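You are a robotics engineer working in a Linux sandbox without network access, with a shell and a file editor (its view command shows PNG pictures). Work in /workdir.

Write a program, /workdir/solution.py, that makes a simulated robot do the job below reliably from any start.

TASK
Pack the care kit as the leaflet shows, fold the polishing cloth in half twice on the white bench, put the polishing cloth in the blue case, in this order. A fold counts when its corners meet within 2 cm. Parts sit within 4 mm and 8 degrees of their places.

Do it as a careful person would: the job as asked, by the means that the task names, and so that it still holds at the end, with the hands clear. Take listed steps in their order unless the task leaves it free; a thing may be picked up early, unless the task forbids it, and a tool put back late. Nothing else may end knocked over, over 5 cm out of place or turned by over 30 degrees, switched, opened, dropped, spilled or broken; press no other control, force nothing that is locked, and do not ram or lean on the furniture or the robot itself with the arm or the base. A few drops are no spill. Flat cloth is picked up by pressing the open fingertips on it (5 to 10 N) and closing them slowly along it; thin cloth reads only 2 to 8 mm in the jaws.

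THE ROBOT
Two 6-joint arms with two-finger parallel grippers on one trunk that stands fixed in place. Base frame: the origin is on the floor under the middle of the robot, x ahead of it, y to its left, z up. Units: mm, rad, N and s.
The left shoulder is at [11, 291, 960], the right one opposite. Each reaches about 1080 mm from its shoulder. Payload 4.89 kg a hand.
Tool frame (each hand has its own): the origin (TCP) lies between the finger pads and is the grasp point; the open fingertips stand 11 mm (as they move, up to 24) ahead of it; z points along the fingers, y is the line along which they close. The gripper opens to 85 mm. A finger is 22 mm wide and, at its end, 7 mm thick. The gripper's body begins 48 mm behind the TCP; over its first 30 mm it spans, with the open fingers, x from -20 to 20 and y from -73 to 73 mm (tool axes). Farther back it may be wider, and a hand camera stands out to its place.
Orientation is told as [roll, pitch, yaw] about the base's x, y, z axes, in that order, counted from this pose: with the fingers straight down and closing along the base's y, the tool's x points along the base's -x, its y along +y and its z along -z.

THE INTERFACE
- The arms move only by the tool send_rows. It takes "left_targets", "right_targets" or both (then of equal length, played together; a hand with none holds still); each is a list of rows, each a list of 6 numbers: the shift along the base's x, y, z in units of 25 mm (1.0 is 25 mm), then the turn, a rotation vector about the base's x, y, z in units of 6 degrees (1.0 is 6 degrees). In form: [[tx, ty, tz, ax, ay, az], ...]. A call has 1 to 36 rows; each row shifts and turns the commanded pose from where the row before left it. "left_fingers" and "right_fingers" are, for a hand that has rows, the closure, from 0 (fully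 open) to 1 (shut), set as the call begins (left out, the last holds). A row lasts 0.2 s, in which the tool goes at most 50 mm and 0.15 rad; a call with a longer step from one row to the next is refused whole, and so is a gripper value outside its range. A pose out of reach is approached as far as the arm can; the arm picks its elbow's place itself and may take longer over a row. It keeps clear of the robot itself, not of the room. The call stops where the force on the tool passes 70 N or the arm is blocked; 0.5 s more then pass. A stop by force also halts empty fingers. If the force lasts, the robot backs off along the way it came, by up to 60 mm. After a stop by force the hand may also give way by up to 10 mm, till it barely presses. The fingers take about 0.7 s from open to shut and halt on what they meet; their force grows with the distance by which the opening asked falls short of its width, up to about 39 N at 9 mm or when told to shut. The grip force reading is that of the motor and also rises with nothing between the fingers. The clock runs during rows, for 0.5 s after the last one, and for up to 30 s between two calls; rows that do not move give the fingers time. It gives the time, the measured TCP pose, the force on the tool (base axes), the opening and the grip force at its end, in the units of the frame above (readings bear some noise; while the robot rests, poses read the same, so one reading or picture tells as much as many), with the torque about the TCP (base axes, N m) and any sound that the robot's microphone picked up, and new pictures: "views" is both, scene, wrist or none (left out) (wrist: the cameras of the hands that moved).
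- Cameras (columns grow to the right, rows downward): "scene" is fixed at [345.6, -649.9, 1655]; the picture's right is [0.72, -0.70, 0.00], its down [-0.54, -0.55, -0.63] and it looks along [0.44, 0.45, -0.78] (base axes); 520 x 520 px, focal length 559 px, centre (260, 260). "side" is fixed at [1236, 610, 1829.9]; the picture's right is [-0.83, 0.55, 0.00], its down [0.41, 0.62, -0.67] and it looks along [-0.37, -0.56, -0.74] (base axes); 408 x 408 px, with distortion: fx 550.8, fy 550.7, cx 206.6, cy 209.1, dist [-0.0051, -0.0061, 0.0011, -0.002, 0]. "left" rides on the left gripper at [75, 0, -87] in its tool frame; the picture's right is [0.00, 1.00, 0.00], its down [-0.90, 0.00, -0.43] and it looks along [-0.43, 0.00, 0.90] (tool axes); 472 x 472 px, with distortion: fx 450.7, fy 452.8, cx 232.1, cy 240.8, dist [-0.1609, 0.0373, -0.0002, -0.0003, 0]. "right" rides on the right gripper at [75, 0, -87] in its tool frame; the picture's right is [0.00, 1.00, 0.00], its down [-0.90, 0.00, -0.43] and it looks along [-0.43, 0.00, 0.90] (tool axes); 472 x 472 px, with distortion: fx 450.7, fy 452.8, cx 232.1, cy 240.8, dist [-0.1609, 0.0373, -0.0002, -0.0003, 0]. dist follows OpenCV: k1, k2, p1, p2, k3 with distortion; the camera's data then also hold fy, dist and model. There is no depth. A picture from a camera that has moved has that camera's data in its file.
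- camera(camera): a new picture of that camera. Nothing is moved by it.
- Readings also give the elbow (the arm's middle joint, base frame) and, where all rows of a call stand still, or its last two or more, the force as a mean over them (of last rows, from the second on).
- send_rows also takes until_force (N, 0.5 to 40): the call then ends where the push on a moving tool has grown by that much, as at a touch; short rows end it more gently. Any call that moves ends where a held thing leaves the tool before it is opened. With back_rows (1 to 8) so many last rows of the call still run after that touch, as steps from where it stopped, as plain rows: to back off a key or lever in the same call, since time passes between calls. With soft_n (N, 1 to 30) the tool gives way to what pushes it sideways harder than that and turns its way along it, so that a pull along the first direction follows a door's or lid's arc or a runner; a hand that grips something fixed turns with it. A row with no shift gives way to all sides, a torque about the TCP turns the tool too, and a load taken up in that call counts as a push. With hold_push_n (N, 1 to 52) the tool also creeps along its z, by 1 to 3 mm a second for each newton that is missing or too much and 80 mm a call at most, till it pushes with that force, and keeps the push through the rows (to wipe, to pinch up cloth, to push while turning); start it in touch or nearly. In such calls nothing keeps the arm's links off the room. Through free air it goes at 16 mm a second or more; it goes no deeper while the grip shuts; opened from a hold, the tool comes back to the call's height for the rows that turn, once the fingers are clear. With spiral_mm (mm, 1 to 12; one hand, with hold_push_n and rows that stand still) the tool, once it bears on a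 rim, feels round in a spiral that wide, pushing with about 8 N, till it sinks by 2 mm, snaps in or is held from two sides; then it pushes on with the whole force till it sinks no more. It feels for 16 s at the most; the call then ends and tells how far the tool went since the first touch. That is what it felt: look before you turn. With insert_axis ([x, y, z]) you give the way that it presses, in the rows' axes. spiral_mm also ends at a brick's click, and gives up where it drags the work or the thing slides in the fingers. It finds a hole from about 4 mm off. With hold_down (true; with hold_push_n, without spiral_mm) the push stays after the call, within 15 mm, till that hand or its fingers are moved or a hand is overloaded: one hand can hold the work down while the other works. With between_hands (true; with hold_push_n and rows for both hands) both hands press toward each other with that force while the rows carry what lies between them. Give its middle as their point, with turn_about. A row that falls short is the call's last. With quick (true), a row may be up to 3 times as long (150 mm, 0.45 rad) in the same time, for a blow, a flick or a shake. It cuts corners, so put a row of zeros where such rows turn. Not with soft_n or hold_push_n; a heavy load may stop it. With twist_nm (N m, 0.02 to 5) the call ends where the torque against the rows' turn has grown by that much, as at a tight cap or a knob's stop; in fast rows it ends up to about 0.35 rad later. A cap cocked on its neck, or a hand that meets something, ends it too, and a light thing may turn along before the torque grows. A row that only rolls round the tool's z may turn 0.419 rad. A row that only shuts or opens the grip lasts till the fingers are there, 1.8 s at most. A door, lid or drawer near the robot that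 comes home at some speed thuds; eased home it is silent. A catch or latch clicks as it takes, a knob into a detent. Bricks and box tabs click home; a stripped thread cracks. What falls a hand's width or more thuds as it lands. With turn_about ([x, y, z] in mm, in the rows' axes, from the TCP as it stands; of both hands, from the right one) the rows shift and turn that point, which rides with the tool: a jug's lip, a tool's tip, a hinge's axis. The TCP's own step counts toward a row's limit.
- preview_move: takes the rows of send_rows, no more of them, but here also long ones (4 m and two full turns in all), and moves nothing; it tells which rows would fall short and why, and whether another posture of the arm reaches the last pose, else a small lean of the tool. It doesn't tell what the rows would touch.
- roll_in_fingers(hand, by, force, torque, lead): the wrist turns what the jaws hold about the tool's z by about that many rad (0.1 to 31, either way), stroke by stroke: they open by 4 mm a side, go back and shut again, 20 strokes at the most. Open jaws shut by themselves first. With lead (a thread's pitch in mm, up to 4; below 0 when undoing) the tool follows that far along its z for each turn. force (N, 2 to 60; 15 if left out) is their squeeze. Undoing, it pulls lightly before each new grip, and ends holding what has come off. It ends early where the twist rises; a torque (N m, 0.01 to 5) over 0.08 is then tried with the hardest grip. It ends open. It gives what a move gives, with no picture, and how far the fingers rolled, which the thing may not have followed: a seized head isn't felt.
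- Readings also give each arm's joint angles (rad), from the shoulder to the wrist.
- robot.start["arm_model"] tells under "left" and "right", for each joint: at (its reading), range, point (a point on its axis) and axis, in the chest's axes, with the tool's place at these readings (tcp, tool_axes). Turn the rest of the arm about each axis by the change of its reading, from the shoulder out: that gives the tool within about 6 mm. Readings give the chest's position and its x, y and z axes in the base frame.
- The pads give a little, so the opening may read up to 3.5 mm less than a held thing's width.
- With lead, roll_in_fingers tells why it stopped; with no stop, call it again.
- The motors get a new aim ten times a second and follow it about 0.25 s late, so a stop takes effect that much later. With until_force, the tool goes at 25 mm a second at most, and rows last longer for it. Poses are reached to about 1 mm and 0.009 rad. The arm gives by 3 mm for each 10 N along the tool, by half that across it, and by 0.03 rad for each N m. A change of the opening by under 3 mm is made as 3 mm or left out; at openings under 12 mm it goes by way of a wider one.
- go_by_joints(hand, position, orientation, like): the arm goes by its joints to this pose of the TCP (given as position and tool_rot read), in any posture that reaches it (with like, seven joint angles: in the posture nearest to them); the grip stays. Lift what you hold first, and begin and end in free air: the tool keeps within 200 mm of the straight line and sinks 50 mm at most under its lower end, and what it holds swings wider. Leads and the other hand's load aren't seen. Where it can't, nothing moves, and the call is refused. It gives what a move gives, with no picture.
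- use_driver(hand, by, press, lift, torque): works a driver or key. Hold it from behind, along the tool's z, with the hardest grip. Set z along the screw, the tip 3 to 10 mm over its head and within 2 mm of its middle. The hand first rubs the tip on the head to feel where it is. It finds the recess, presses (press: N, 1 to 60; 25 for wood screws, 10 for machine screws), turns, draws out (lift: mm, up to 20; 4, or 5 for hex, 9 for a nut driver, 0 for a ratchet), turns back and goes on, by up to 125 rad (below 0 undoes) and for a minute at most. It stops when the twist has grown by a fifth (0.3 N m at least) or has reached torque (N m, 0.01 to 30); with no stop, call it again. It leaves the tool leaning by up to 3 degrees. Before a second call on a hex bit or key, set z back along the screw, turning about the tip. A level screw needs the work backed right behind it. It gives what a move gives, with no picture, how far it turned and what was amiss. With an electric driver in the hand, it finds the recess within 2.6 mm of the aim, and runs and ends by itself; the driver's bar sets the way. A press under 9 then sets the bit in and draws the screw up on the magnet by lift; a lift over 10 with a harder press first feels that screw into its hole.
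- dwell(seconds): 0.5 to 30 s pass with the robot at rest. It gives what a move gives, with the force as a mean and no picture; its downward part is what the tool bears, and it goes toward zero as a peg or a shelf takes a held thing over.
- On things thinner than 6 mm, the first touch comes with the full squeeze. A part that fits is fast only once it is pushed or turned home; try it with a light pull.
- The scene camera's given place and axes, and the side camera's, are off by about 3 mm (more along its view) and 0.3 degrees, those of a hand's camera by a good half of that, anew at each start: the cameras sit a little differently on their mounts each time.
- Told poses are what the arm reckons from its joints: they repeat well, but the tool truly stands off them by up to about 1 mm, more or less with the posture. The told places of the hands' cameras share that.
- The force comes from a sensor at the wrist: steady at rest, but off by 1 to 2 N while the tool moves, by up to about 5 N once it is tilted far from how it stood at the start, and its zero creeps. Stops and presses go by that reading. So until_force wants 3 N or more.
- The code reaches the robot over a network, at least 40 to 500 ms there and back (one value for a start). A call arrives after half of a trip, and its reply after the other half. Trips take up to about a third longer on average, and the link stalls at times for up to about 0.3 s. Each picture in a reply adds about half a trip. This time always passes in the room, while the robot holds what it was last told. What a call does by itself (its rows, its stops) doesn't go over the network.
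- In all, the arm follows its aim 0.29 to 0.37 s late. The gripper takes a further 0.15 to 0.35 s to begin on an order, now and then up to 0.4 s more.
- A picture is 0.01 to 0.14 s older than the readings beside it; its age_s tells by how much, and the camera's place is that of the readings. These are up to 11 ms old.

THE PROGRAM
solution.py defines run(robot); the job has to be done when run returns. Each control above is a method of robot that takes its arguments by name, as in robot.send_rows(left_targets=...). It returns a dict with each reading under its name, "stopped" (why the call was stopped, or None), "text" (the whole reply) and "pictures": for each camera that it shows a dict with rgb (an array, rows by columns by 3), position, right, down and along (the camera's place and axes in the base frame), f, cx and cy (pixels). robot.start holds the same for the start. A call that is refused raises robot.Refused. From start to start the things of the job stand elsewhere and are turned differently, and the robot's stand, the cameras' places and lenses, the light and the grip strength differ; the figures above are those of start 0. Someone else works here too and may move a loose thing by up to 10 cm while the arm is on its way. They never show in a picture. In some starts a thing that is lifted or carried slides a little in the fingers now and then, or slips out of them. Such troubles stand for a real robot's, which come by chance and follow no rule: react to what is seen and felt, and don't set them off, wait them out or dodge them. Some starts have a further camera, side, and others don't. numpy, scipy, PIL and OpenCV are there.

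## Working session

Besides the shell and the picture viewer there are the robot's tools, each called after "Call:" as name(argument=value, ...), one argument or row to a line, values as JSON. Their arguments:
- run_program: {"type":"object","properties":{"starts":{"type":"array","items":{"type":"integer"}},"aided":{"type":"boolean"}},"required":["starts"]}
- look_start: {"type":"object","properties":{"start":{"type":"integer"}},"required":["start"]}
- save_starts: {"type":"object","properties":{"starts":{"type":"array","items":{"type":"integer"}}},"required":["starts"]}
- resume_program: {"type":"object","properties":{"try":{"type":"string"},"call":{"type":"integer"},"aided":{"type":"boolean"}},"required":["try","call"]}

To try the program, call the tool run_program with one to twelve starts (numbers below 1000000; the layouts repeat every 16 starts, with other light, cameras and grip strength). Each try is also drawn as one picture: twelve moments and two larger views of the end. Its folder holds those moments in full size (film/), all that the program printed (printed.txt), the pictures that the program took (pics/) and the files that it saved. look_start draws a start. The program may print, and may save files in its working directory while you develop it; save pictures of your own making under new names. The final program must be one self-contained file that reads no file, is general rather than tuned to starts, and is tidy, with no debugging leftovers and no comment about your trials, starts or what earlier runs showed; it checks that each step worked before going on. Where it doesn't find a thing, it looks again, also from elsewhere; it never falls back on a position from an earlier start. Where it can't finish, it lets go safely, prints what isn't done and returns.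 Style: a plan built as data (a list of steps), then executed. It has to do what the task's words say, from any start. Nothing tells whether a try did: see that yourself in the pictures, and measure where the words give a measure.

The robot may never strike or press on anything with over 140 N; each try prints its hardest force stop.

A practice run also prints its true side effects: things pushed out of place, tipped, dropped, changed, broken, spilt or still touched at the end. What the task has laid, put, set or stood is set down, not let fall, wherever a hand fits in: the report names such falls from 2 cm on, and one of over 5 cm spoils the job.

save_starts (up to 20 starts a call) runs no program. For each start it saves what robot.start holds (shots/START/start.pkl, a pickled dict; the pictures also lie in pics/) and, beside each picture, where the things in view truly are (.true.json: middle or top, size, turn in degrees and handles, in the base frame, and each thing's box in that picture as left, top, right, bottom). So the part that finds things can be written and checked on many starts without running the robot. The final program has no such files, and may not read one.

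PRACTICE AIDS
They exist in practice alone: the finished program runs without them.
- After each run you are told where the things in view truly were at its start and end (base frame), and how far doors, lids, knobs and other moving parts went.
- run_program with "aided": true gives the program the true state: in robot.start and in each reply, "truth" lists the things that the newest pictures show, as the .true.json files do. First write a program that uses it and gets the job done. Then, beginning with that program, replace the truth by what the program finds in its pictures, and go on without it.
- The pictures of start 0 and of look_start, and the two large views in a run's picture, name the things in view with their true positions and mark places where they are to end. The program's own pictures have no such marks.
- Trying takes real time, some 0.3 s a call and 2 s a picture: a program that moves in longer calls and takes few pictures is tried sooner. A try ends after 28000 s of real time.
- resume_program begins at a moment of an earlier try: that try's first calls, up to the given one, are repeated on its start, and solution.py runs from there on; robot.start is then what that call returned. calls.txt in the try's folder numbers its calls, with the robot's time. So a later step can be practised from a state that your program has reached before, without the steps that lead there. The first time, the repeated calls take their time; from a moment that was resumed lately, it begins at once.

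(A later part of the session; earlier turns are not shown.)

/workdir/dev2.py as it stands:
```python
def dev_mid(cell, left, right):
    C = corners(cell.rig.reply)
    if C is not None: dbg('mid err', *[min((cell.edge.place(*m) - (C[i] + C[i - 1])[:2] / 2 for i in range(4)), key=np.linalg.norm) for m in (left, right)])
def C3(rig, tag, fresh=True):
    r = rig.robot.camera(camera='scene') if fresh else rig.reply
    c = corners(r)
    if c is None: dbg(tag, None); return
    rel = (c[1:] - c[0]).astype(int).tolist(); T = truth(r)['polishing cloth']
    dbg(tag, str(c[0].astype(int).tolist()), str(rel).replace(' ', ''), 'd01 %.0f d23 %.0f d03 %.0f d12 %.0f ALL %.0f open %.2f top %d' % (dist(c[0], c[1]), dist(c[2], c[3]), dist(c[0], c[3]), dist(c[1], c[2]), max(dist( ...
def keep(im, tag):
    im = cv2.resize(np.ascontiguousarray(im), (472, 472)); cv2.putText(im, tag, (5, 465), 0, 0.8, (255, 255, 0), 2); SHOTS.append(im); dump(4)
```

View /workdir/v/a.png

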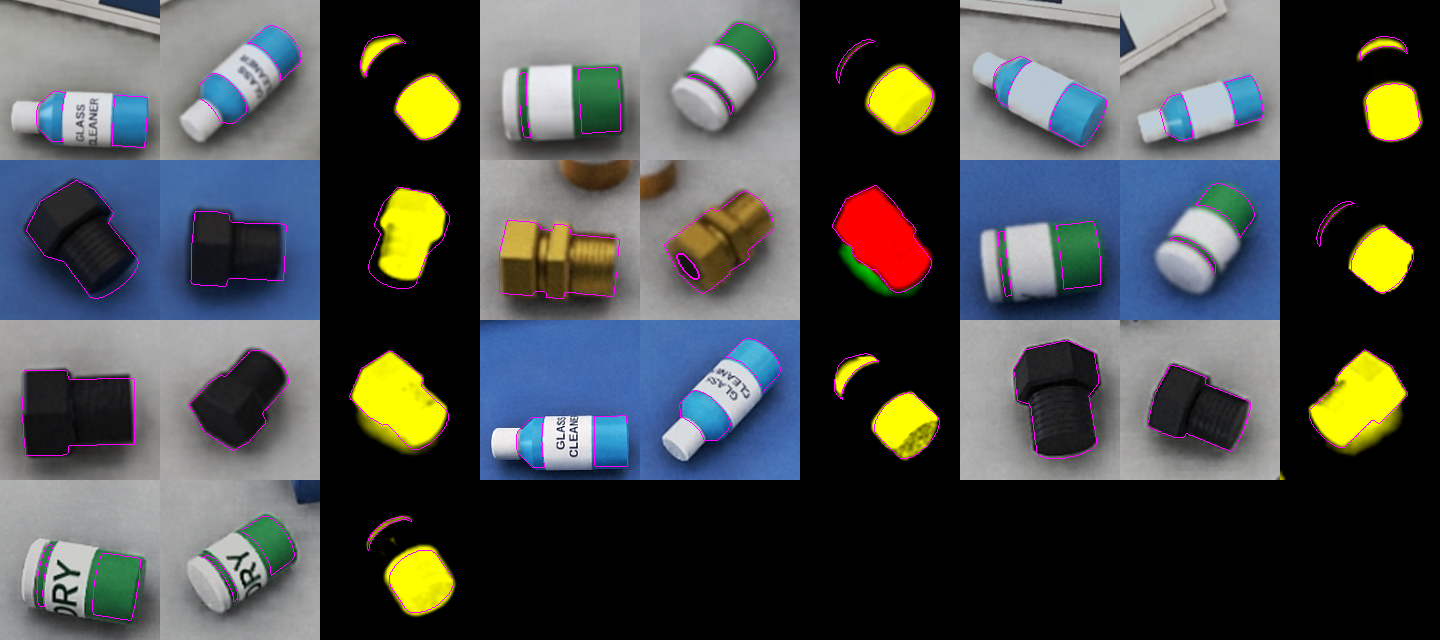

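```bash
cd /workdir && ls && wc -l src/* && cat mkfinal.sh mkdev.sh logs.sh
```

```text
D.py
L.py
__pycache__
chk.py
cmp.py
cmp2.py
dev.py
dev2.py
e1.py
e10.py
e11.py
e12.py
e13.py
e14.py
e15.py
e16.py
e17.py
e18.py
e19.py
e2.py
e20.py
e21.py
e22.py
e23.py
e24.py
e25.py
e3.py
e4.py
e5.py
e6.py
e7.py
e8.py
e9.py
last.sh
lib0.py
logs.sh
lying.pkl
mk.sh
mkdev.sh
mkfinal.sh
old
pics
runs
sheet.py
shots
solution.py
src
start0
t1.py
t10.py
t11.py
t12.py
t13.py
t14.py
t2.py
t3.py
t4.py
t5.py
t6.py
t7.py
t8.py
t9.py
v
x_common.py
  228 src/a_base.py
  126 src/b_view.py
  321 src/c_kit.py
  481 src/d_pack.py
  366 src/e_cloth.py
   49 src/f_main.py
 1571 total
#!/bin/bash
cat src/[a-f]_*.py | grep -v '# dev$' > solution.py; python3 -m py_compile solution.py; python3 -m pyflakes solution.py 2>/dev/null; grep -nE "dbg|dev_|truth|keep\(" solution.py; wc -l solution.py; date
#!/bin/bash
# full job with logging; optional extra file is appended
cat src/[a-f]_*.py dev.py dev2.py $1 > solution.py; python3 -m py_compile solution.py; date
#!/bin/bash
for d in runs/$1_*; do echo "== $d"; grep -E "${2:-.}" $d/log.txt; done
```

```bash
cd /workdir && cat src/a_base.py src/b_view.py
```

```text
import math
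from dataclasses import dataclass, replace
from functools import lru_cache

import cv2
import numpy as np
from scipy import ndimage
from scipy.optimize import least_squares
from scipy.spatial.transform import Rotation

HANDS = ("left", "right")
UP = np.array([0.0, 0.0, 1.0])
TOOL_DOWN = np.diag([-1.0, 1.0, -1.0])
CAMERA_AT = np.array([75.0, 0.0, -87.0])
CAMERA_PITCH = math.atan2(0.43, 0.90)
MAX_OPENING = 85.0


class Trouble(Exception):
    """A step that could not be done."""


# ---------------------------------------------------------------- geometry

def unit(v):
    return np.asarray(v, float) / np.linalg.norm(v)


def dist(a, b):
    return float(np.linalg.norm(np.asarray(a, float) - np.asarray(b, float)))


def heading(angle):
    return np.array([math.cos(angle), math.sin(angle)])


def bearing(v):
    return math.atan2(v[1], v[0])


def wrap(angle, period=2 * math.pi):
    return (angle + period / 2) % period - period / 2


def at(xy, z):
    return np.array([xy[0], xy[1], z], float)


def turn(vector):
    return Rotation.from_rotvec(vector).as_matrix()


def turn_between(a, b):
    return Rotation.from_matrix(b @ a.T).as_rotvec()


def tool(yaw=0.0, lean=0.0, towards=None):
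    """Tool axes: fingers down, turned by yaw, their tips swung by lean towards a bearing."""
    towards = yaw if towards is None else towards
    return turn(lean * at(heading(towards - math.pi / 2), 0)) @ turn(yaw * UP) @ TOOL_DOWN


def tilt_and_yaw(axes):
    """Splits tool axes into a turn about the vertical and the tilt that follows it."""
    sideways = np.cross(-UP, axes[:, 2])
    tilt = sideways * math.atan2(np.linalg.norm(sideways), -axes[2, 2]) / max(np.linalg.norm(sideways), 1e-12)
    return tilt, bearing(-(turn(-tilt) @ axes)[:, 0])


def aimed(target, distance, yaw, lean):
    """The tool pose at which its camera looks at a point from a distance."""
    axes = tool(yaw, lean)
    sight = axes @ [-math.sin(CAMERA_PITCH), 0, math.cos(CAMERA_PITCH)]
    return np.asarray(target, float) - sight * distance - axes @ CAMERA_AT, axes


@dataclass
class Frame:
    """Axes on the bench: an origin and the bearing of their x."""
    xy: np.ndarray
    yaw: float

    def place(self, x, y):
        return self.xy + np.multiply.outer(x, heading(self.yaw)) + np.multiply.outer(y, heading(self.yaw + math.pi / 2))

    def local(self, xy):
        offset = np.asarray(xy)[..., :2] - self.xy
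        return np.stack([offset @ heading(self.yaw), offset @ heading(self.yaw + math.pi / 2)], -1)


# ---------------------------------------------------------------- arms

class Reach:
    """Closed-form joint angles of one arm in its working posture (elbow up)."""

    def __init__(self, model, chest):
        points = np.array(model["point"], float)
        self.mirror = np.diag([1.0, -np.sign(points[0, 1]), 1.0])
        self.base = self.mirror @ (points[0] + chest)
        axis = np.array(model["axis"][1], float)
        flat = lambda v: np.linalg.norm(v - (v @ axis) * axis)
        self.upper = flat(points[3] - points[1])
        self.fore = flat(points[4] - points[3])
        self.offset = abs((points[5] - points[0]) @ axis)
        along = np.array(model["axis"][6], float)
        link = points[6] - points[5]
        self.wrist = np.linalg.norm(link - (link @ along) * along)
        self.hand = abs((np.array(model["tcp"]) - points[5]) @ along)
        self.roll_limit = model["range"][6][1]

    def joints(self, p, axes):
        """Spare reach in mm, wrist bend and wrist roll at a pose."""
        x, z = self.mirror @ axes[:, 0], self.mirror @ axes[:, 2]
        w = self.mirror @ p - self.hand * z - self.base
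        radius = math.hypot(w[0], w[1])
        if radius < 2 * self.offset:
            return -1e3, 0.0, 0.0
        swing = bearing(w) - math.asin(self.offset / radius)
        side = at(heading(swing + math.pi / 2), 0)
        link = unit(np.cross(z, side))
        span = np.linalg.norm(w - self.offset * side - self.wrist * link)
        spare = min(self.upper + self.fore - span, span - 200.0)
        roll = math.atan2(np.cross(link, -x) @ z, link @ -x)
        return spare, math.asin(np.clip(side @ z, -1, 1)), roll

    def outward(self, xy):
        """The bearing of a place as seen from the arm's base."""
        return bearing(np.asarray(xy)[:2] - (self.mirror @ self.base)[:2])

    def slack(self, p, axes):
        """Above zero where the pose is reached with room to spare (about mm)."""
        spare, bend, roll = self.joints(np.asarray(p, float), axes)
        return min(spare - 6.0, 300 * (1.15 - abs(bend)), 300 * (self.roll_limit - 0.08 - abs(roll)))


class Rig:
    """The robot, with the poses that its hands were last sent to."""

    def __init__(self, robot):
        self.robot = robot
        self.reply = robot.start
        chest = np.array(robot.start["chest position"], float)
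        self.reach = {h: Reach(robot.start["arm_model"][h], chest) for h in HANDS}
        self.aim = {h: self.pose(h) for h in HANDS}
        self.shut = {h: False for h in HANDS}

    def pose(self, hand):
        rpy = self.reply[hand + "_tool_rot"]
        return (np.array(self.reply[hand + "_position"], float),
                Rotation.from_euler("xyz", rpy).as_matrix() @ TOOL_DOWN)

    def opening(self, hand):
        return float(self.reply[hand + "_gripper_width"])

    def force(self, hand):
        return np.array(self.reply[hand + "_force"], float)

    def rows(self, hand, path):
        """The steps from the hand's aim through a list of poses, in the robot's units."""
        return [[float(v) for v in (*((p - was) / 25), *(np.degrees(turn_between(was_axes, axes)) / 6))]
                for (was, was_axes), (p, axes) in zip([self.aim[hand]] + path, path)]

    def reaches(self, stages):
        """Whether the hands could go through these stages, each a pose for every hand."""
        call = {hand + "_targets": self.rows(hand, [stage[hand] for stage in stages]) for hand in stages[0]}
        return "fall short" not in self.robot.preview_move(**call)["text"]

    def send(self, paths, openings=None, **options):
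        """Plays poses, one a row, for one or both hands. Tells whether all were reached."""
        count = max(len(path) for path in paths.values())
        paths = {h: list(path) + [path[-1]] * (count - len(path)) for h, path in paths.items()}
        for first in range(0, count, 36):
            call = dict(options)
            for hand, path in paths.items():
                call[hand + "_targets"] = self.rows(hand, path[first:first + 36])
                self.aim[hand] = path[first:first + 36][-1]
                if openings and hand in openings and first == 0:
                    call[hand + "_fingers"] = float(np.clip(1 - openings[hand] / MAX_OPENING, 0, 1))
                    self.shut[hand] = openings[hand] == 0
            self.reply = self.robot.send_rows(**call)
            astray = any(dist(self.pose(h)[0], self.aim[h][0]) > 8 for h in paths)
            if self.reply["stopped"] or astray or "hold_push_n" in options:
                for hand in paths:
                    self.aim[hand] = self.pose(hand)
                if self.reply["stopped"] or "hold_push_n" not in options:
                    return False
        return True

    def sweep(self, hand, start, end):
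        """The pose as a function of the way from 0 to 1, turning the way round that the wrist allows."""
        (tilt0, yaw0), (tilt1, yaw1) = tilt_and_yaw(start[1]), tilt_and_yaw(end[1])
        short = wrap(yaw1 - yaw0)

        def way(swing):
            return lambda t: (start[0] + t * (end[0] - start[0]),
                              turn(tilt0 + t * (tilt1 - tilt0)) @ turn((yaw0 + t * swing) * UP) @ TOOL_DOWN)

        rolls = [self.reach[hand].joints(*way(short)(t))[2] for t in np.linspace(0, 1, 7)]
        swing = short if np.abs(np.diff(rolls)).max() < math.pi else short - math.copysign(2 * math.pi, short)
        return way(swing), abs(swing) + dist(tilt0, tilt1)

    def glide(self, goals, step=45.0, openings=None, **options):
        """Moves one or both hands along straight lines, so that they arrive together."""
        goals = {h: (np.asarray(p, float), self.aim[h][1] if axes is None else axes) for h, (p, axes) in goals.items()}
        ways = {h: self.sweep(h, self.aim[h], goals[h]) for h in goals}
        count = max(math.ceil(max(dist(goals[h][0], self.aim[h][0]) / step, ways[h][1] / 0.14, 0.5)) for h in goals)
        return self.send({h: [ways[h][0](k / count) for k in range(1, count + 1)] for h in goals}, openings, **options)

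    def trace(self, poses, keys, step=15.0):
        """Plays the poses that a function gives along straight lines between keys, which are its arguments."""
        keys, paths = np.array(keys, float), {}
        for a, b in zip(keys, keys[1:]):
            start, end = poses(*a), poses(*b)
            count = max(math.ceil(max(dist(start[h][0], end[h][0]) / step,
                                      np.linalg.norm(turn_between(start[h][1], end[h][1])) / 0.1, 0.5)) for h in start)
            for k in range(1, count + 1):
                for hand, pose in poses(*(a + (b - a) * k / count)).items():
                    paths.setdefault(hand, []).append(pose)
        return self.send(paths)

    def move(self, hand, p, axes=None, step=45.0, opening=None, **options):
        return self.glide({hand: (p, axes)}, step, None if opening is None else {hand: opening}, **options)

    def shift(self, hand, by, step=45.0, **options):
        return self.move(hand, self.aim[hand][0] + by, None, step, **options)

    def stay(self, hands, rows=1, openings=None, **options):
        return self.send({h: [self.aim[h]] * rows for h in hands}, openings, **options)


# ---------------------------------------------------------------- pictures

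HUES = {"red": (2, 13), "amber": (35, 14), "yellow": (43, 13), "green": (140, 30),
        "cyan": (199, 12), "blue": (221, 11)}


def ramp(value, zero, one):
    return np.clip((value - zero) / (one - zero), 0, 1)


def grid(xs, ys, z):
    x, y = np.meshgrid(xs, ys, indexing="ij")
    return np.dstack([x, y, np.full(x.shape, float(z))])


def ring(radius, z, sides=36):
    angles = (np.arange(sides) + 0.5) * 2 * math.pi / sides
    return np.c_[radius * np.cos(angles), radius * np.sin(angles), np.full(sides, float(z))]


def bench_colour(picture):
    """The colour of the pale bench, by which a camera's cast is taken out."""
    pixels = np.asarray(picture["rgb"], np.float32)[::4, ::4].reshape(-1, 3)
    tint = np.ptp(pixels, axis=1) / (pixels.max(1) + 1)
    pale = pixels[tint <= max(0.25, tint.min())]
    return np.median(pale[pale.sum(1) >= 0.75 * np.percentile(pale.sum(1), 90)], 0)


class View:
    """One picture with its camera; mount is a small correction (shift, turn) in the camera's axes."""

    def __init__(self, picture, white=None, mount=np.zeros(6)):
        own = bench_colour(picture)
        white = own if white is None else white * np.clip(own.sum() / white.sum(), 0.7, 1.3)
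        self.rgb = np.float32(picture["rgb"] / white)
        u, _, vt = np.linalg.svd(np.array([picture[k] for k in ("right", "down", "along")], float).T)
        self.told = np.array(picture["position"], float), u @ vt
        self.focal = np.array([picture["f"], picture.get("fy", picture["f"])], float)
        self.centre = np.array([picture["cx"], picture["cy"]], float) - 0.5
        self.lens = np.array(picture.get("dist", [0.0] * 5), float)
        self.clear = np.ones(self.rgb.shape[:2], np.float32)
        self.maps = {}
        self.remount(mount)

    def remount(self, mount):
        self.position = self.told[0] + self.told[1] @ mount[:3]
        self.axes = self.told[1] @ turn(mount[3:])

    def hide(self, points, margin=3):
        """Marks the pixels that a convex body covers."""
        outline = cv2.convexHull(np.int32(np.round(self.project(points))))
        cv2.fillConvexPoly(self.clear, outline, 0.0)
        cv2.polylines(self.clear, [outline], True, 0.0, 2 * margin + 1)

    def hide_fingers(self, p, axes, opening):
        for side in (-1, 1):
            for block in finger_blocks(opening):
                self.hide(p + (block * [1, side, 1]) @ axes.T)

    def shows(self, point):
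        return self.sample(self.clear, np.array([[point]]))[0, 0] > 0.99

    def colour(self, name):
        """For each pixel, how far it has a named colour (0 to 1)."""
        if not self.maps:
            hue, saturation, value = cv2.split(cv2.cvtColor(cv2.GaussianBlur(self.rgb, (0, 0), 0.7), cv2.COLOR_RGB2HSV))
            vivid = ramp(saturation, 0.12, 0.62) * ramp(saturation * value, 0.04, 0.12)
            for key, (middle, width) in HUES.items():
                self.maps[key] = vivid * ramp(np.abs(wrap(hue - middle, 360)), width + 2, width - 2)
            self.maps["cloth"] = ramp(saturation, 0.18, 0.42) * ramp(value, 0.1, 0.25) * ramp(np.abs(hue - 26), 22, 18)
            self.maps["black"] = ramp(value, 0.6, 0.22) * ramp(saturation * value, 0.16, 0.08)
            self.maps["pale"] = ramp(self.rgb.min(-1), 0.25, 0.7) * ramp(saturation, 0.5, 0.15)
        return self.maps[name]

    def project(self, points):
        """Pixels of base-frame points; far outside the picture for those that can't be seen."""
        local = (np.asarray(points, float) - self.position) @ self.axes
        depth = np.maximum(local[..., 2], 1e-3)
        x, y = np.clip(local[..., 0] / depth, -1.2, 1.2), np.clip(local[..., 1] / depth, -1.2, 1.2)
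        k1, k2, p1, p2, k3 = self.lens
        r2 = x * x + y * y
        radial = 1 + r2 * (k1 + r2 * (k2 + r2 * k3))
        bent = np.stack([x * radial + 2 * p1 * x * y + p2 * (r2 + 2 * x * x),
                         y * radial + p1 * (r2 + 2 * y * y) + 2 * p2 * x * y], -1)
        return np.where(local[..., 2:] > 1, bent * self.focal + self.centre, -1e3)

    def rays(self, pixels):
        """Directions through pixels, in the camera's axes."""
        matrix = np.array([[self.focal[0], 0, self.centre[0]], [0, self.focal[1], self.centre[1]], [0, 0, 1]])
        flat = cv2.undistortPointsIter(np.asarray(pixels, float).reshape(-1, 1, 2), matrix, self.lens, None, None,
                                       (cv2.TERM_CRITERIA_COUNT, 20, 0)).reshape(-1, 2)
        return np.c_[flat, np.ones(len(flat))]

    def meet(self, rays, z):
        """Where rays in the camera's axes meet the level z."""
        rays = rays @ self.axes.T
        return self.position[:2] + rays[:, :2] * ((z - self.position[2]) / rays[:, 2])[:, None]

    def locate(self, pixel, z):
        return self.meet(self.rays([pixel]), z)[0]

    def sample(self, image, points):
        """Values of an image of this view at a 2-D array of base-frame points; 0 outside it."""
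        pixels = self.project(points).astype(np.float32)
        return cv2.remap(np.asarray(image, np.float32), pixels[..., 0], pixels[..., 1], cv2.INTER_LINEAR)

    def scale(self, point):
        """Pixels to the millimetre at a point."""
        return self.focal[0] / max((np.asarray(point) - self.position) @ self.axes[:, 2], 1.0)


def tip_ahead(opening):
    """How far the fingertips stand ahead of the TCP."""
    return float(np.interp(opening, [0, 20, 35, 52, 70, 85], [24.0, 24.0, 23.0, 20.5, 16.0, 11.0]))


def finger_blocks(opening):
    """Corners of the pad and of the links of the finger on the tool's +y side."""
    inner, tip = opening / 2, tip_ahead(opening)
    pad = [(x, y, z) for x in (-11, 11) for y, z in
           ((inner, tip), (inner + 7, tip), (inner + 9, tip - 38), (inner, tip - 38))]
    links = [(x, y, z) for x in (-14, 14) for y, z in
             ((inner + 3, tip - 36), (inner + 24, tip - 44), (inner + 30, -52), (inner / 3, -52))]
    return np.array(pad, float), np.array(links, float)
```

```bash
cd /workdir && cat src/c_kit.py
```

```text
# ---------------------------------------------------------------- the kit

BENCH = 740.0
CASE_HALF = np.array([135.0, 145.0])
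CASE_FLOOR = BENCH + 4
CASE_RIM = BENCH + 24
INSERT_TOP = BENCH + 20
INSERT_FROM = 81.0
HOLE_ROW = 112.0
FLOOR_MIDDLE = -31.0


@dataclass(frozen=True)
class Part:
    """A part's bands are (bottom z, radius, top z, radius, colour, sides), from the bottom up."""
    name: str
    hole_x: float
    hole: float
    width: float
    tips: float
    symmetry: int
    bands: tuple

    @property
    def height(self):
        return self.bands[-1][2]

    @property
    def radius(self):
        return max(band[1] for band in self.bands)

    @property
    def colours(self):
        return sorted({band[4] for band in self.bands} - {"pale"})

    @property
    def hexagonal(self):
        return self.symmetry == 6

    @property
    def sunk(self):
        """What shows of the part when it sits in its hole."""
        depth = INSERT_TOP - CASE_FLOOR
        return replace(self, bands=tuple((max(band[0], depth), *band[1:]) for band in self.bands if band[2] > depth))


KIT = (
    Part("glass cleaner bottle", -107.5, 32.0, 30.0, 22.0, 0,
         ((0, 14.6, 18.6, 14.6, "cyan", 36), (18.6, 14.6, 46.4, 14.6, "pale", 36), (46.4, 14.6, 54.6, 14.6, "cyan", 36),
          (54.6, 14.6, 62.8, 6.6, "cyan", 36), (62.8, 9, 76.5, 9, "pale", 36))),
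    Part("brass gland", -64.5, 24.0, 26.0, 19.5, 6,
         ((0, 10.3, 18.2, 10.3, "yellow", 36), (18.2, 14.7, 22.5, 14.7, "yellow", 6), (22.5, 11, 29.4, 11, "yellow", 36),
          (29.4, 14.7, 39, 14.7, "yellow", 6), (39, 6.3, 39, 6.3, "black", 36))),
    Part("grease tub", -21.5, 37.0, 36.0, 22.5, 1,
         ((0, 17.3, 30, 17.3, "pale", 36), (30, 18, 36.7, 18, "red", 36))),
    Part("stopping plug", 21.5, 21.0, 23.0, 18.5, 6,
         ((0, 9.2, 18.7, 9.2, "black", 36), (18.7, 13.2, 29.7, 13.2, "black", 6))),
    Part("drying capsule", 64.5, 28.0, 26.0, 20.0, 0,
         ((0, 11.9, 14.1, 11.9, "green", 36), (14.1, 11.9, 32.4, 11.9, "pale", 36), (32.4, 11.9, 35.1, 11.9, "green", 36),
          (35.1, 11.9, 42.5, 12.8, "pale", 36))),
    Part("touch-up paint pot", 107.5, 31.0, 29.5, 20.0, 0,
         ((0, 13.7, 16.2, 13.7, "amber", 36), (16.2, 13.7, 30.7, 13.7, "pale", 36), (30.7, 13.7, 35.9, 13.7, "amber", 36),
          (35.9, 15, 36, 15, "pale", 36), (38.3, 11.3, 38.3, 11.3, "amber", 36))),
)


@dataclass
class Sighting:
    """Where a part is: the middle of its foot, its axes and how well the picture bears that out."""
    foot: np.ndarray
    axes: np.ndarray
    score: float = 0.0

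    @property
    def yaw(self):
        return bearing(self.axes[:, 0])

    @property
    def upright(self):
        return self.axes[2, 2] > 0.9

    def along(self, height):
        return self.foot + self.axes[:, 2] * height


STANDING = [np.eye(3)]
LYING = [turn(k * math.pi / 6 * UP) @ turn([math.pi / 2, 0, 0]) for k in range(12)]


def resting(part, xy, level, axes):
    """A part that stands or lies on a level, with its middle over a place."""
    middle = at(xy, level + (part.height if axes[2, 2] > 0.9 else part.width) / 2)
    return Sighting(middle - axes[:, 2] * part.height / 2, axes)


def draw_part(view, part, foot, axes, margin):
    """How the part would look: the corner of a patch of the picture, and each colour's cover of it."""
    outlines = [view.project(foot + np.vstack([ring(r0, z0, sides), ring(r1, z1, sides)]) @ axes.T)
                for z0, r0, z1, r1, _, sides in part.bands]
    everything = np.vstack(outlines)
    corner = np.floor(everything.min(0)).astype(int) - margin
    size = np.ceil(everything.max(0)).astype(int) + margin - corner
    if size.max() > 2 * len(view.rgb):
        return corner, None
    fine = 3
    canvas = np.full(size[::-1] * fine, -1, np.int8)
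    eye = (view.position - foot) @ axes[:, 2]
    for k in sorted(range(len(outlines)), key=lambda k: -abs((part.bands[k][0] + part.bands[k][2]) / 2 - eye)):
        colour = part.bands[k][4]
        hull = cv2.convexHull(np.int32(((outlines[k] - corner + 0.5) * fine - 0.5) * 16))
        cv2.fillConvexPoly(canvas, hull, part.colours.index(colour) if colour in part.colours else 9, shift=4)
    return corner, [cv2.resize(np.float32(canvas == k), tuple(size), interpolation=cv2.INTER_AREA)
                    for k in range(len(part.colours))]


def patch(image, corner, size):
    """A piece of an image, with zeros where it runs over the border."""
    shift = np.float32([[1, 0, -corner[0]], [0, 1, -corner[1]]])
    return cv2.warpAffine(image, shift, (int(size[0]), int(size[1])), flags=cv2.INTER_NEAREST)


def summit(scores):
    """The highest score, and its column and row to a fraction."""
    row, column = np.unravel_index(np.argmax(scores), scores.shape)
    place = np.array([column, row], float)
    for axis, line in enumerate((scores[row], scores[:, column])):
        k = int(place[axis])
        if 0 < k < len(line) - 1:
            place[axis] += 0.5 * (line[k + 1] - line[k - 1]) / max(2 * line[k] - line[k - 1] - line[k + 1], 1e-9)
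    return float(scores[row, column]), place


def match_part(view, part, foot, axes, reach, blur):
    """Slides the drawn part over the picture by up to reach (mm): the best score and the shift in pixels."""
    scale = view.scale(foot + axes[:, 2] * part.height / 2)
    sigma, reach = blur * scale, int(reach * scale) + 1
    corner, covers = draw_part(view, part, foot, axes, int(2.5 * sigma))
    if covers is None:
        return 0.0, np.zeros(2)
    size = np.array(covers[0].shape[::-1]) + 2 * reach
    clear = patch(view.clear, corner - reach, size)
    agreed = seen = expected = whole = 0
    for name, cover in zip(part.colours, covers):
        image = patch(view.colour(name), corner - reach, size) * clear
        detail = (image - cv2.GaussianBlur(image, (0, 0), sigma)
                  / np.maximum(cv2.GaussianBlur(clear, (0, 0), sigma), 1e-3)) * clear
        wanted = cover - cv2.GaussianBlur(cover, (0, 0), sigma)
        around = np.float32(cv2.GaussianBlur(sum(covers), (0, 0), sigma) > 0.08)
        agreed += cv2.matchTemplate(detail, wanted, cv2.TM_CCORR)
        seen += cv2.matchTemplate(detail ** 2, around, cv2.TM_CCORR)
        expected += cv2.matchTemplate(clear, wanted ** 2, cv2.TM_CCORR)
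        whole += float((wanted ** 2).sum())
    expected = np.maximum(expected, 0.6 * whole + 1e-6)
    score, place = summit(agreed / np.sqrt(expected * np.maximum(seen, 0.5 * expected)))
    return score, place - reach


def fit_part(view, part, guess, reach, blur=2.0):
    """Moves a sighting over its level to where the picture fits best."""
    score, shift = match_part(view, part, guess.foot, guess.axes, reach, blur)
    middle = guess.along(0.7 * part.height)
    moved = at(view.locate(view.project(middle) + shift, middle[2]), middle[2])
    return Sighting(guess.foot + moved - middle, guess.axes, score)


def lid_text_yaw(view, part, foot):
    """The direction in which the two lines of text on a lid run; the upper line is the shorter."""
    steps = np.arange(-14, 14.1, 0.25)
    points = grid(steps, steps, part.height)
    ink = ramp(view.sample(view.rgb[..., 1], foot + points), 0.4, 0.8) * (np.hypot(*points.T[:2]) < 14)
    xy, ink = points[..., :2].reshape(-1, 2), ink.ravel() + 1e-9
    xy = xy - np.average(xy, 0, ink)
    yaws = np.radians(np.arange(0, 180, 1.0))
    rows = [np.histogram(xy @ heading(yaw + math.pi / 2), 280, (-14, 14), weights=ink)[0] for yaw in yaws]
    yaw = yaws[np.argmax((ndimage.gaussian_filter1d(rows, 3.0, axis=1) ** 2).sum(1))]
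    upper_is_longer = (ink * (xy @ heading(yaw)) ** 2) @ (xy @ heading(yaw + math.pi / 2)) > 0
    return yaw + math.pi * upper_is_longer


def refine_part(view, part, guess, reach):
    """The exact place and turn of a part from a close view."""
    best = fit_part(view, part, fit_part(view, part, guess, reach, 4.0), 3.0)
    if not guess.upright:
        middle, level = best.along(part.height / 2), best.foot[2] - part.width / 2
        return max((fit_part(view, part, resting(part, middle, level, turn(angle * UP) @ best.axes), 5.0)
                    for angle in np.radians(np.arange(-21, 22, 3))), key=lambda fit: fit.score)
    if part.hexagonal:
        yaws = np.radians(np.arange(0, 60, 5))
        scores = np.array([fit_part(view, part, Sighting(best.foot, turn(yaw * UP)), 2.0).score for yaw in yaws])
        best.axes = turn(np.angle(scores @ np.exp(6j * yaws)) / 6 * UP)
    best = fit_part(view, part, best, 2.0)
    if part.symmetry == 1:
        best.axes = turn(lid_text_yaw(view, part, best.foot) * UP)
    return best


def blobs(view, part):
    """Pixels around which there is about as much of the part's colour as the part has."""
    image = sum(view.colour(name) for name in part.colours[-1:]) * view.clear
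    sigma = 7.0 * view.focal[0] / max(view.position[2] - BENCH, 100.0)
    response = cv2.GaussianBlur(image, (0, 0), 0.7 * sigma) - cv2.GaussianBlur(image, (0, 0), 2 * sigma)
    peaks = np.argwhere((response == ndimage.maximum_filter(response, int(3 * sigma))) & (response > 0.015))
    return [peak[::-1] for peak in sorted(peaks, key=lambda peak: -response[tuple(peak)])[:25]]


def sightings(view, part, postures, ground):
    """Every place in a picture at which the part might be resting in one of these postures."""
    found = []
    for pixel in blobs(view, part):
        xy = view.locate(pixel, BENCH + 20)
        if dist(xy, view.position[:2]) > 1.3 * (view.position[2] - BENCH):
            continue
        rough = max((fit_part(view, part, resting(part, xy, BENCH, axes), 30.0, 4.0) for axes in postures),
                    key=lambda fit: fit.score)
        if rough.score > 0.32:
            middle = rough.along(part.height / 2)
            level = float(ground(middle))
            xy = view.locate(view.project(middle), middle[2] + level - BENCH)
            found.append(fit_part(view, part, resting(part, xy, level, rough.axes), 4.0, 4.0))
    return found


class Case(Frame):
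    """The case's middle and turn. Its row of holes runs along its x, on the side of its +y."""

    def hole(self, part):
        return self.place(part.hole_x, HOLE_ROW)

    def floor(self):
        """The middle of the free floor beside the insert."""
        return self.place(0.0, FLOOR_MIDDLE)

    def agrees(self, other):
        return dist(self.xy, other.xy) < 12 and abs(wrap(self.yaw - other.yaw)) < 0.08


def mosaic(views, name, points):
    """A colour's mean over the views that show each of the points, and whether any does."""
    total = sum(view.sample(view.colour(name) * view.clear, points) for view in views)
    count = sum(view.sample(view.clear, points) for view in views)
    return total / np.maximum(count, 1e-3), count > 0.5


def find_case(views, holes, was=None):
    """The blue tray with its pale insert and these empty holes, turned much as it was; None if no picture shows it."""
    step, half = 3.0, 72
    xs, ys = np.arange(100, 1400, step), np.arange(-1000, 700, step)
    blue, seen = (np.float32(image) for image in mosaic(views, "blue", grid(xs, ys, BENCH + 16)))
    offsets = grid(*[np.arange(-half, half + 1) * step] * 2, 0)
    best = (0.0, None)
    for yaw in was.yaw + np.radians(np.arange(-44, 45, 2)) if was else np.radians(np.arange(0, 360, 3)):
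        local = Case(np.zeros(2), yaw).local(offsets)
        pattern = np.float32((np.abs(local) < CASE_HALF).all(-1))
        pattern -= (np.abs(local) < CASE_HALF - 5).all(-1) & (local[..., 1] > INSERT_FROM)
        for part in holes:
            pattern += np.linalg.norm(local - [part.hole_x, HOLE_ROW], axis=-1) < part.hole / 2
        gain = 2 * cv2.matchTemplate(blue, pattern, cv2.TM_CCORR) - cv2.matchTemplate(seen, pattern, cv2.TM_CCORR)
        score, (column, row) = summit(gain / pattern.sum())
        if score > best[0]:
            best = (score, Case(np.array([xs[0] + (row + half) * step, ys[0] + (column + half) * step]), yaw))
    return best[1] if best[0] > 0.45 else None


def hole_rims(view, case, parts, reach):
    """For each of these parts' holes, the rays to where the pale insert begins around it."""
    rims = []
    offsets = np.arange(-reach, reach + 0.01, 0.2)
    spokes = ring(1.0, 0, 40)
    for part in parts:
        centre = at(case.hole(part), INSERT_TOP)
        points = centre + spokes[:, None] * (part.hole / 2 + offsets)[None, :, None]
        slope = ndimage.gaussian_filter1d(view.sample(view.rgb[..., 0], points), 2.5, axis=1, order=1) * 5
        found = []
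        for spoke, line, clear in zip(spokes, slope, view.sample(view.clear, points)):
            strength, (k, _) = summit(line[None] * (clear > 0.99))
            if strength > 0.1 and 1 < k < len(line) - 2 and clear[max(int(k) - 6, 0):int(k) + 7].min() > 0.99:
                found.append(centre + spoke * (part.hole / 2 - reach + 0.2 * k))
        if len(found) >= 8:
            rims.append((part, view.rays(view.project(np.array(found)))))
    return rims


def rim_errors(view, case, rims):
    return np.concatenate([np.zeros(0)] + [np.linalg.norm(view.meet(rays, INSERT_TOP) - case.hole(part), axis=1)
                                           - part.hole / 2 for part, rays in rims])


def fit_case(view, case, parts, reaches=(9.0, 4.0, 2.0)):
    """The case's exact pose from the rims of empty holes, and how many whole rims bear it out."""
    pivot = np.mean([part.hole_x for part in parts]), HOLE_ROW

    def moved(change):
        turned = Case(np.zeros(2), case.yaw + change[2] / 100)
        return Case(case.place(*pivot) + change[:2] - turned.place(*pivot), turned.yaw)

    for reach in reaches:
        rims = hole_rims(view, case, parts, reach)
        if not rims:
            return case, 0.0
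        case = moved(least_squares(lambda c: np.r_[rim_errors(view, moved(c), rims), 0.3 * c[2]], np.zeros(3),
                                   loss="cauchy", f_scale=reach / 5).x)
    return case, float((np.abs(rim_errors(view, case, rims)) < 0.7).sum() / 40)


def calibrate_mount(views, case):
    """How the hand camera really sits: the mount with which all views agree on the holes."""
    fits = [(view, *fit_case(view, case, KIT)) for view in views]
    sights = [(view, hole_rims(view, seen, KIT, 2.0)) for view, seen, support in fits if support > 1.5]
    if len(sights) < 3:
        return None

    def errors(values):
        pose = Case(case.xy + values[6:8], case.yaw + values[8] / 100)
        for view, _ in sights:
            view.remount(values[:6] * [1, 1, 1, 0.002, 0.002, 0.002])
        return np.concatenate([rim_errors(view, pose, rims) for view, rims in sights] + [values[:6] * 1.0])

    values = least_squares(errors, np.zeros(9), loss="soft_l1", f_scale=1.0).x
    return values[:6] * [1, 1, 1, 0.002, 0.002, 0.002], Case(case.xy + values[6:8], case.yaw + values[8] / 100)
```

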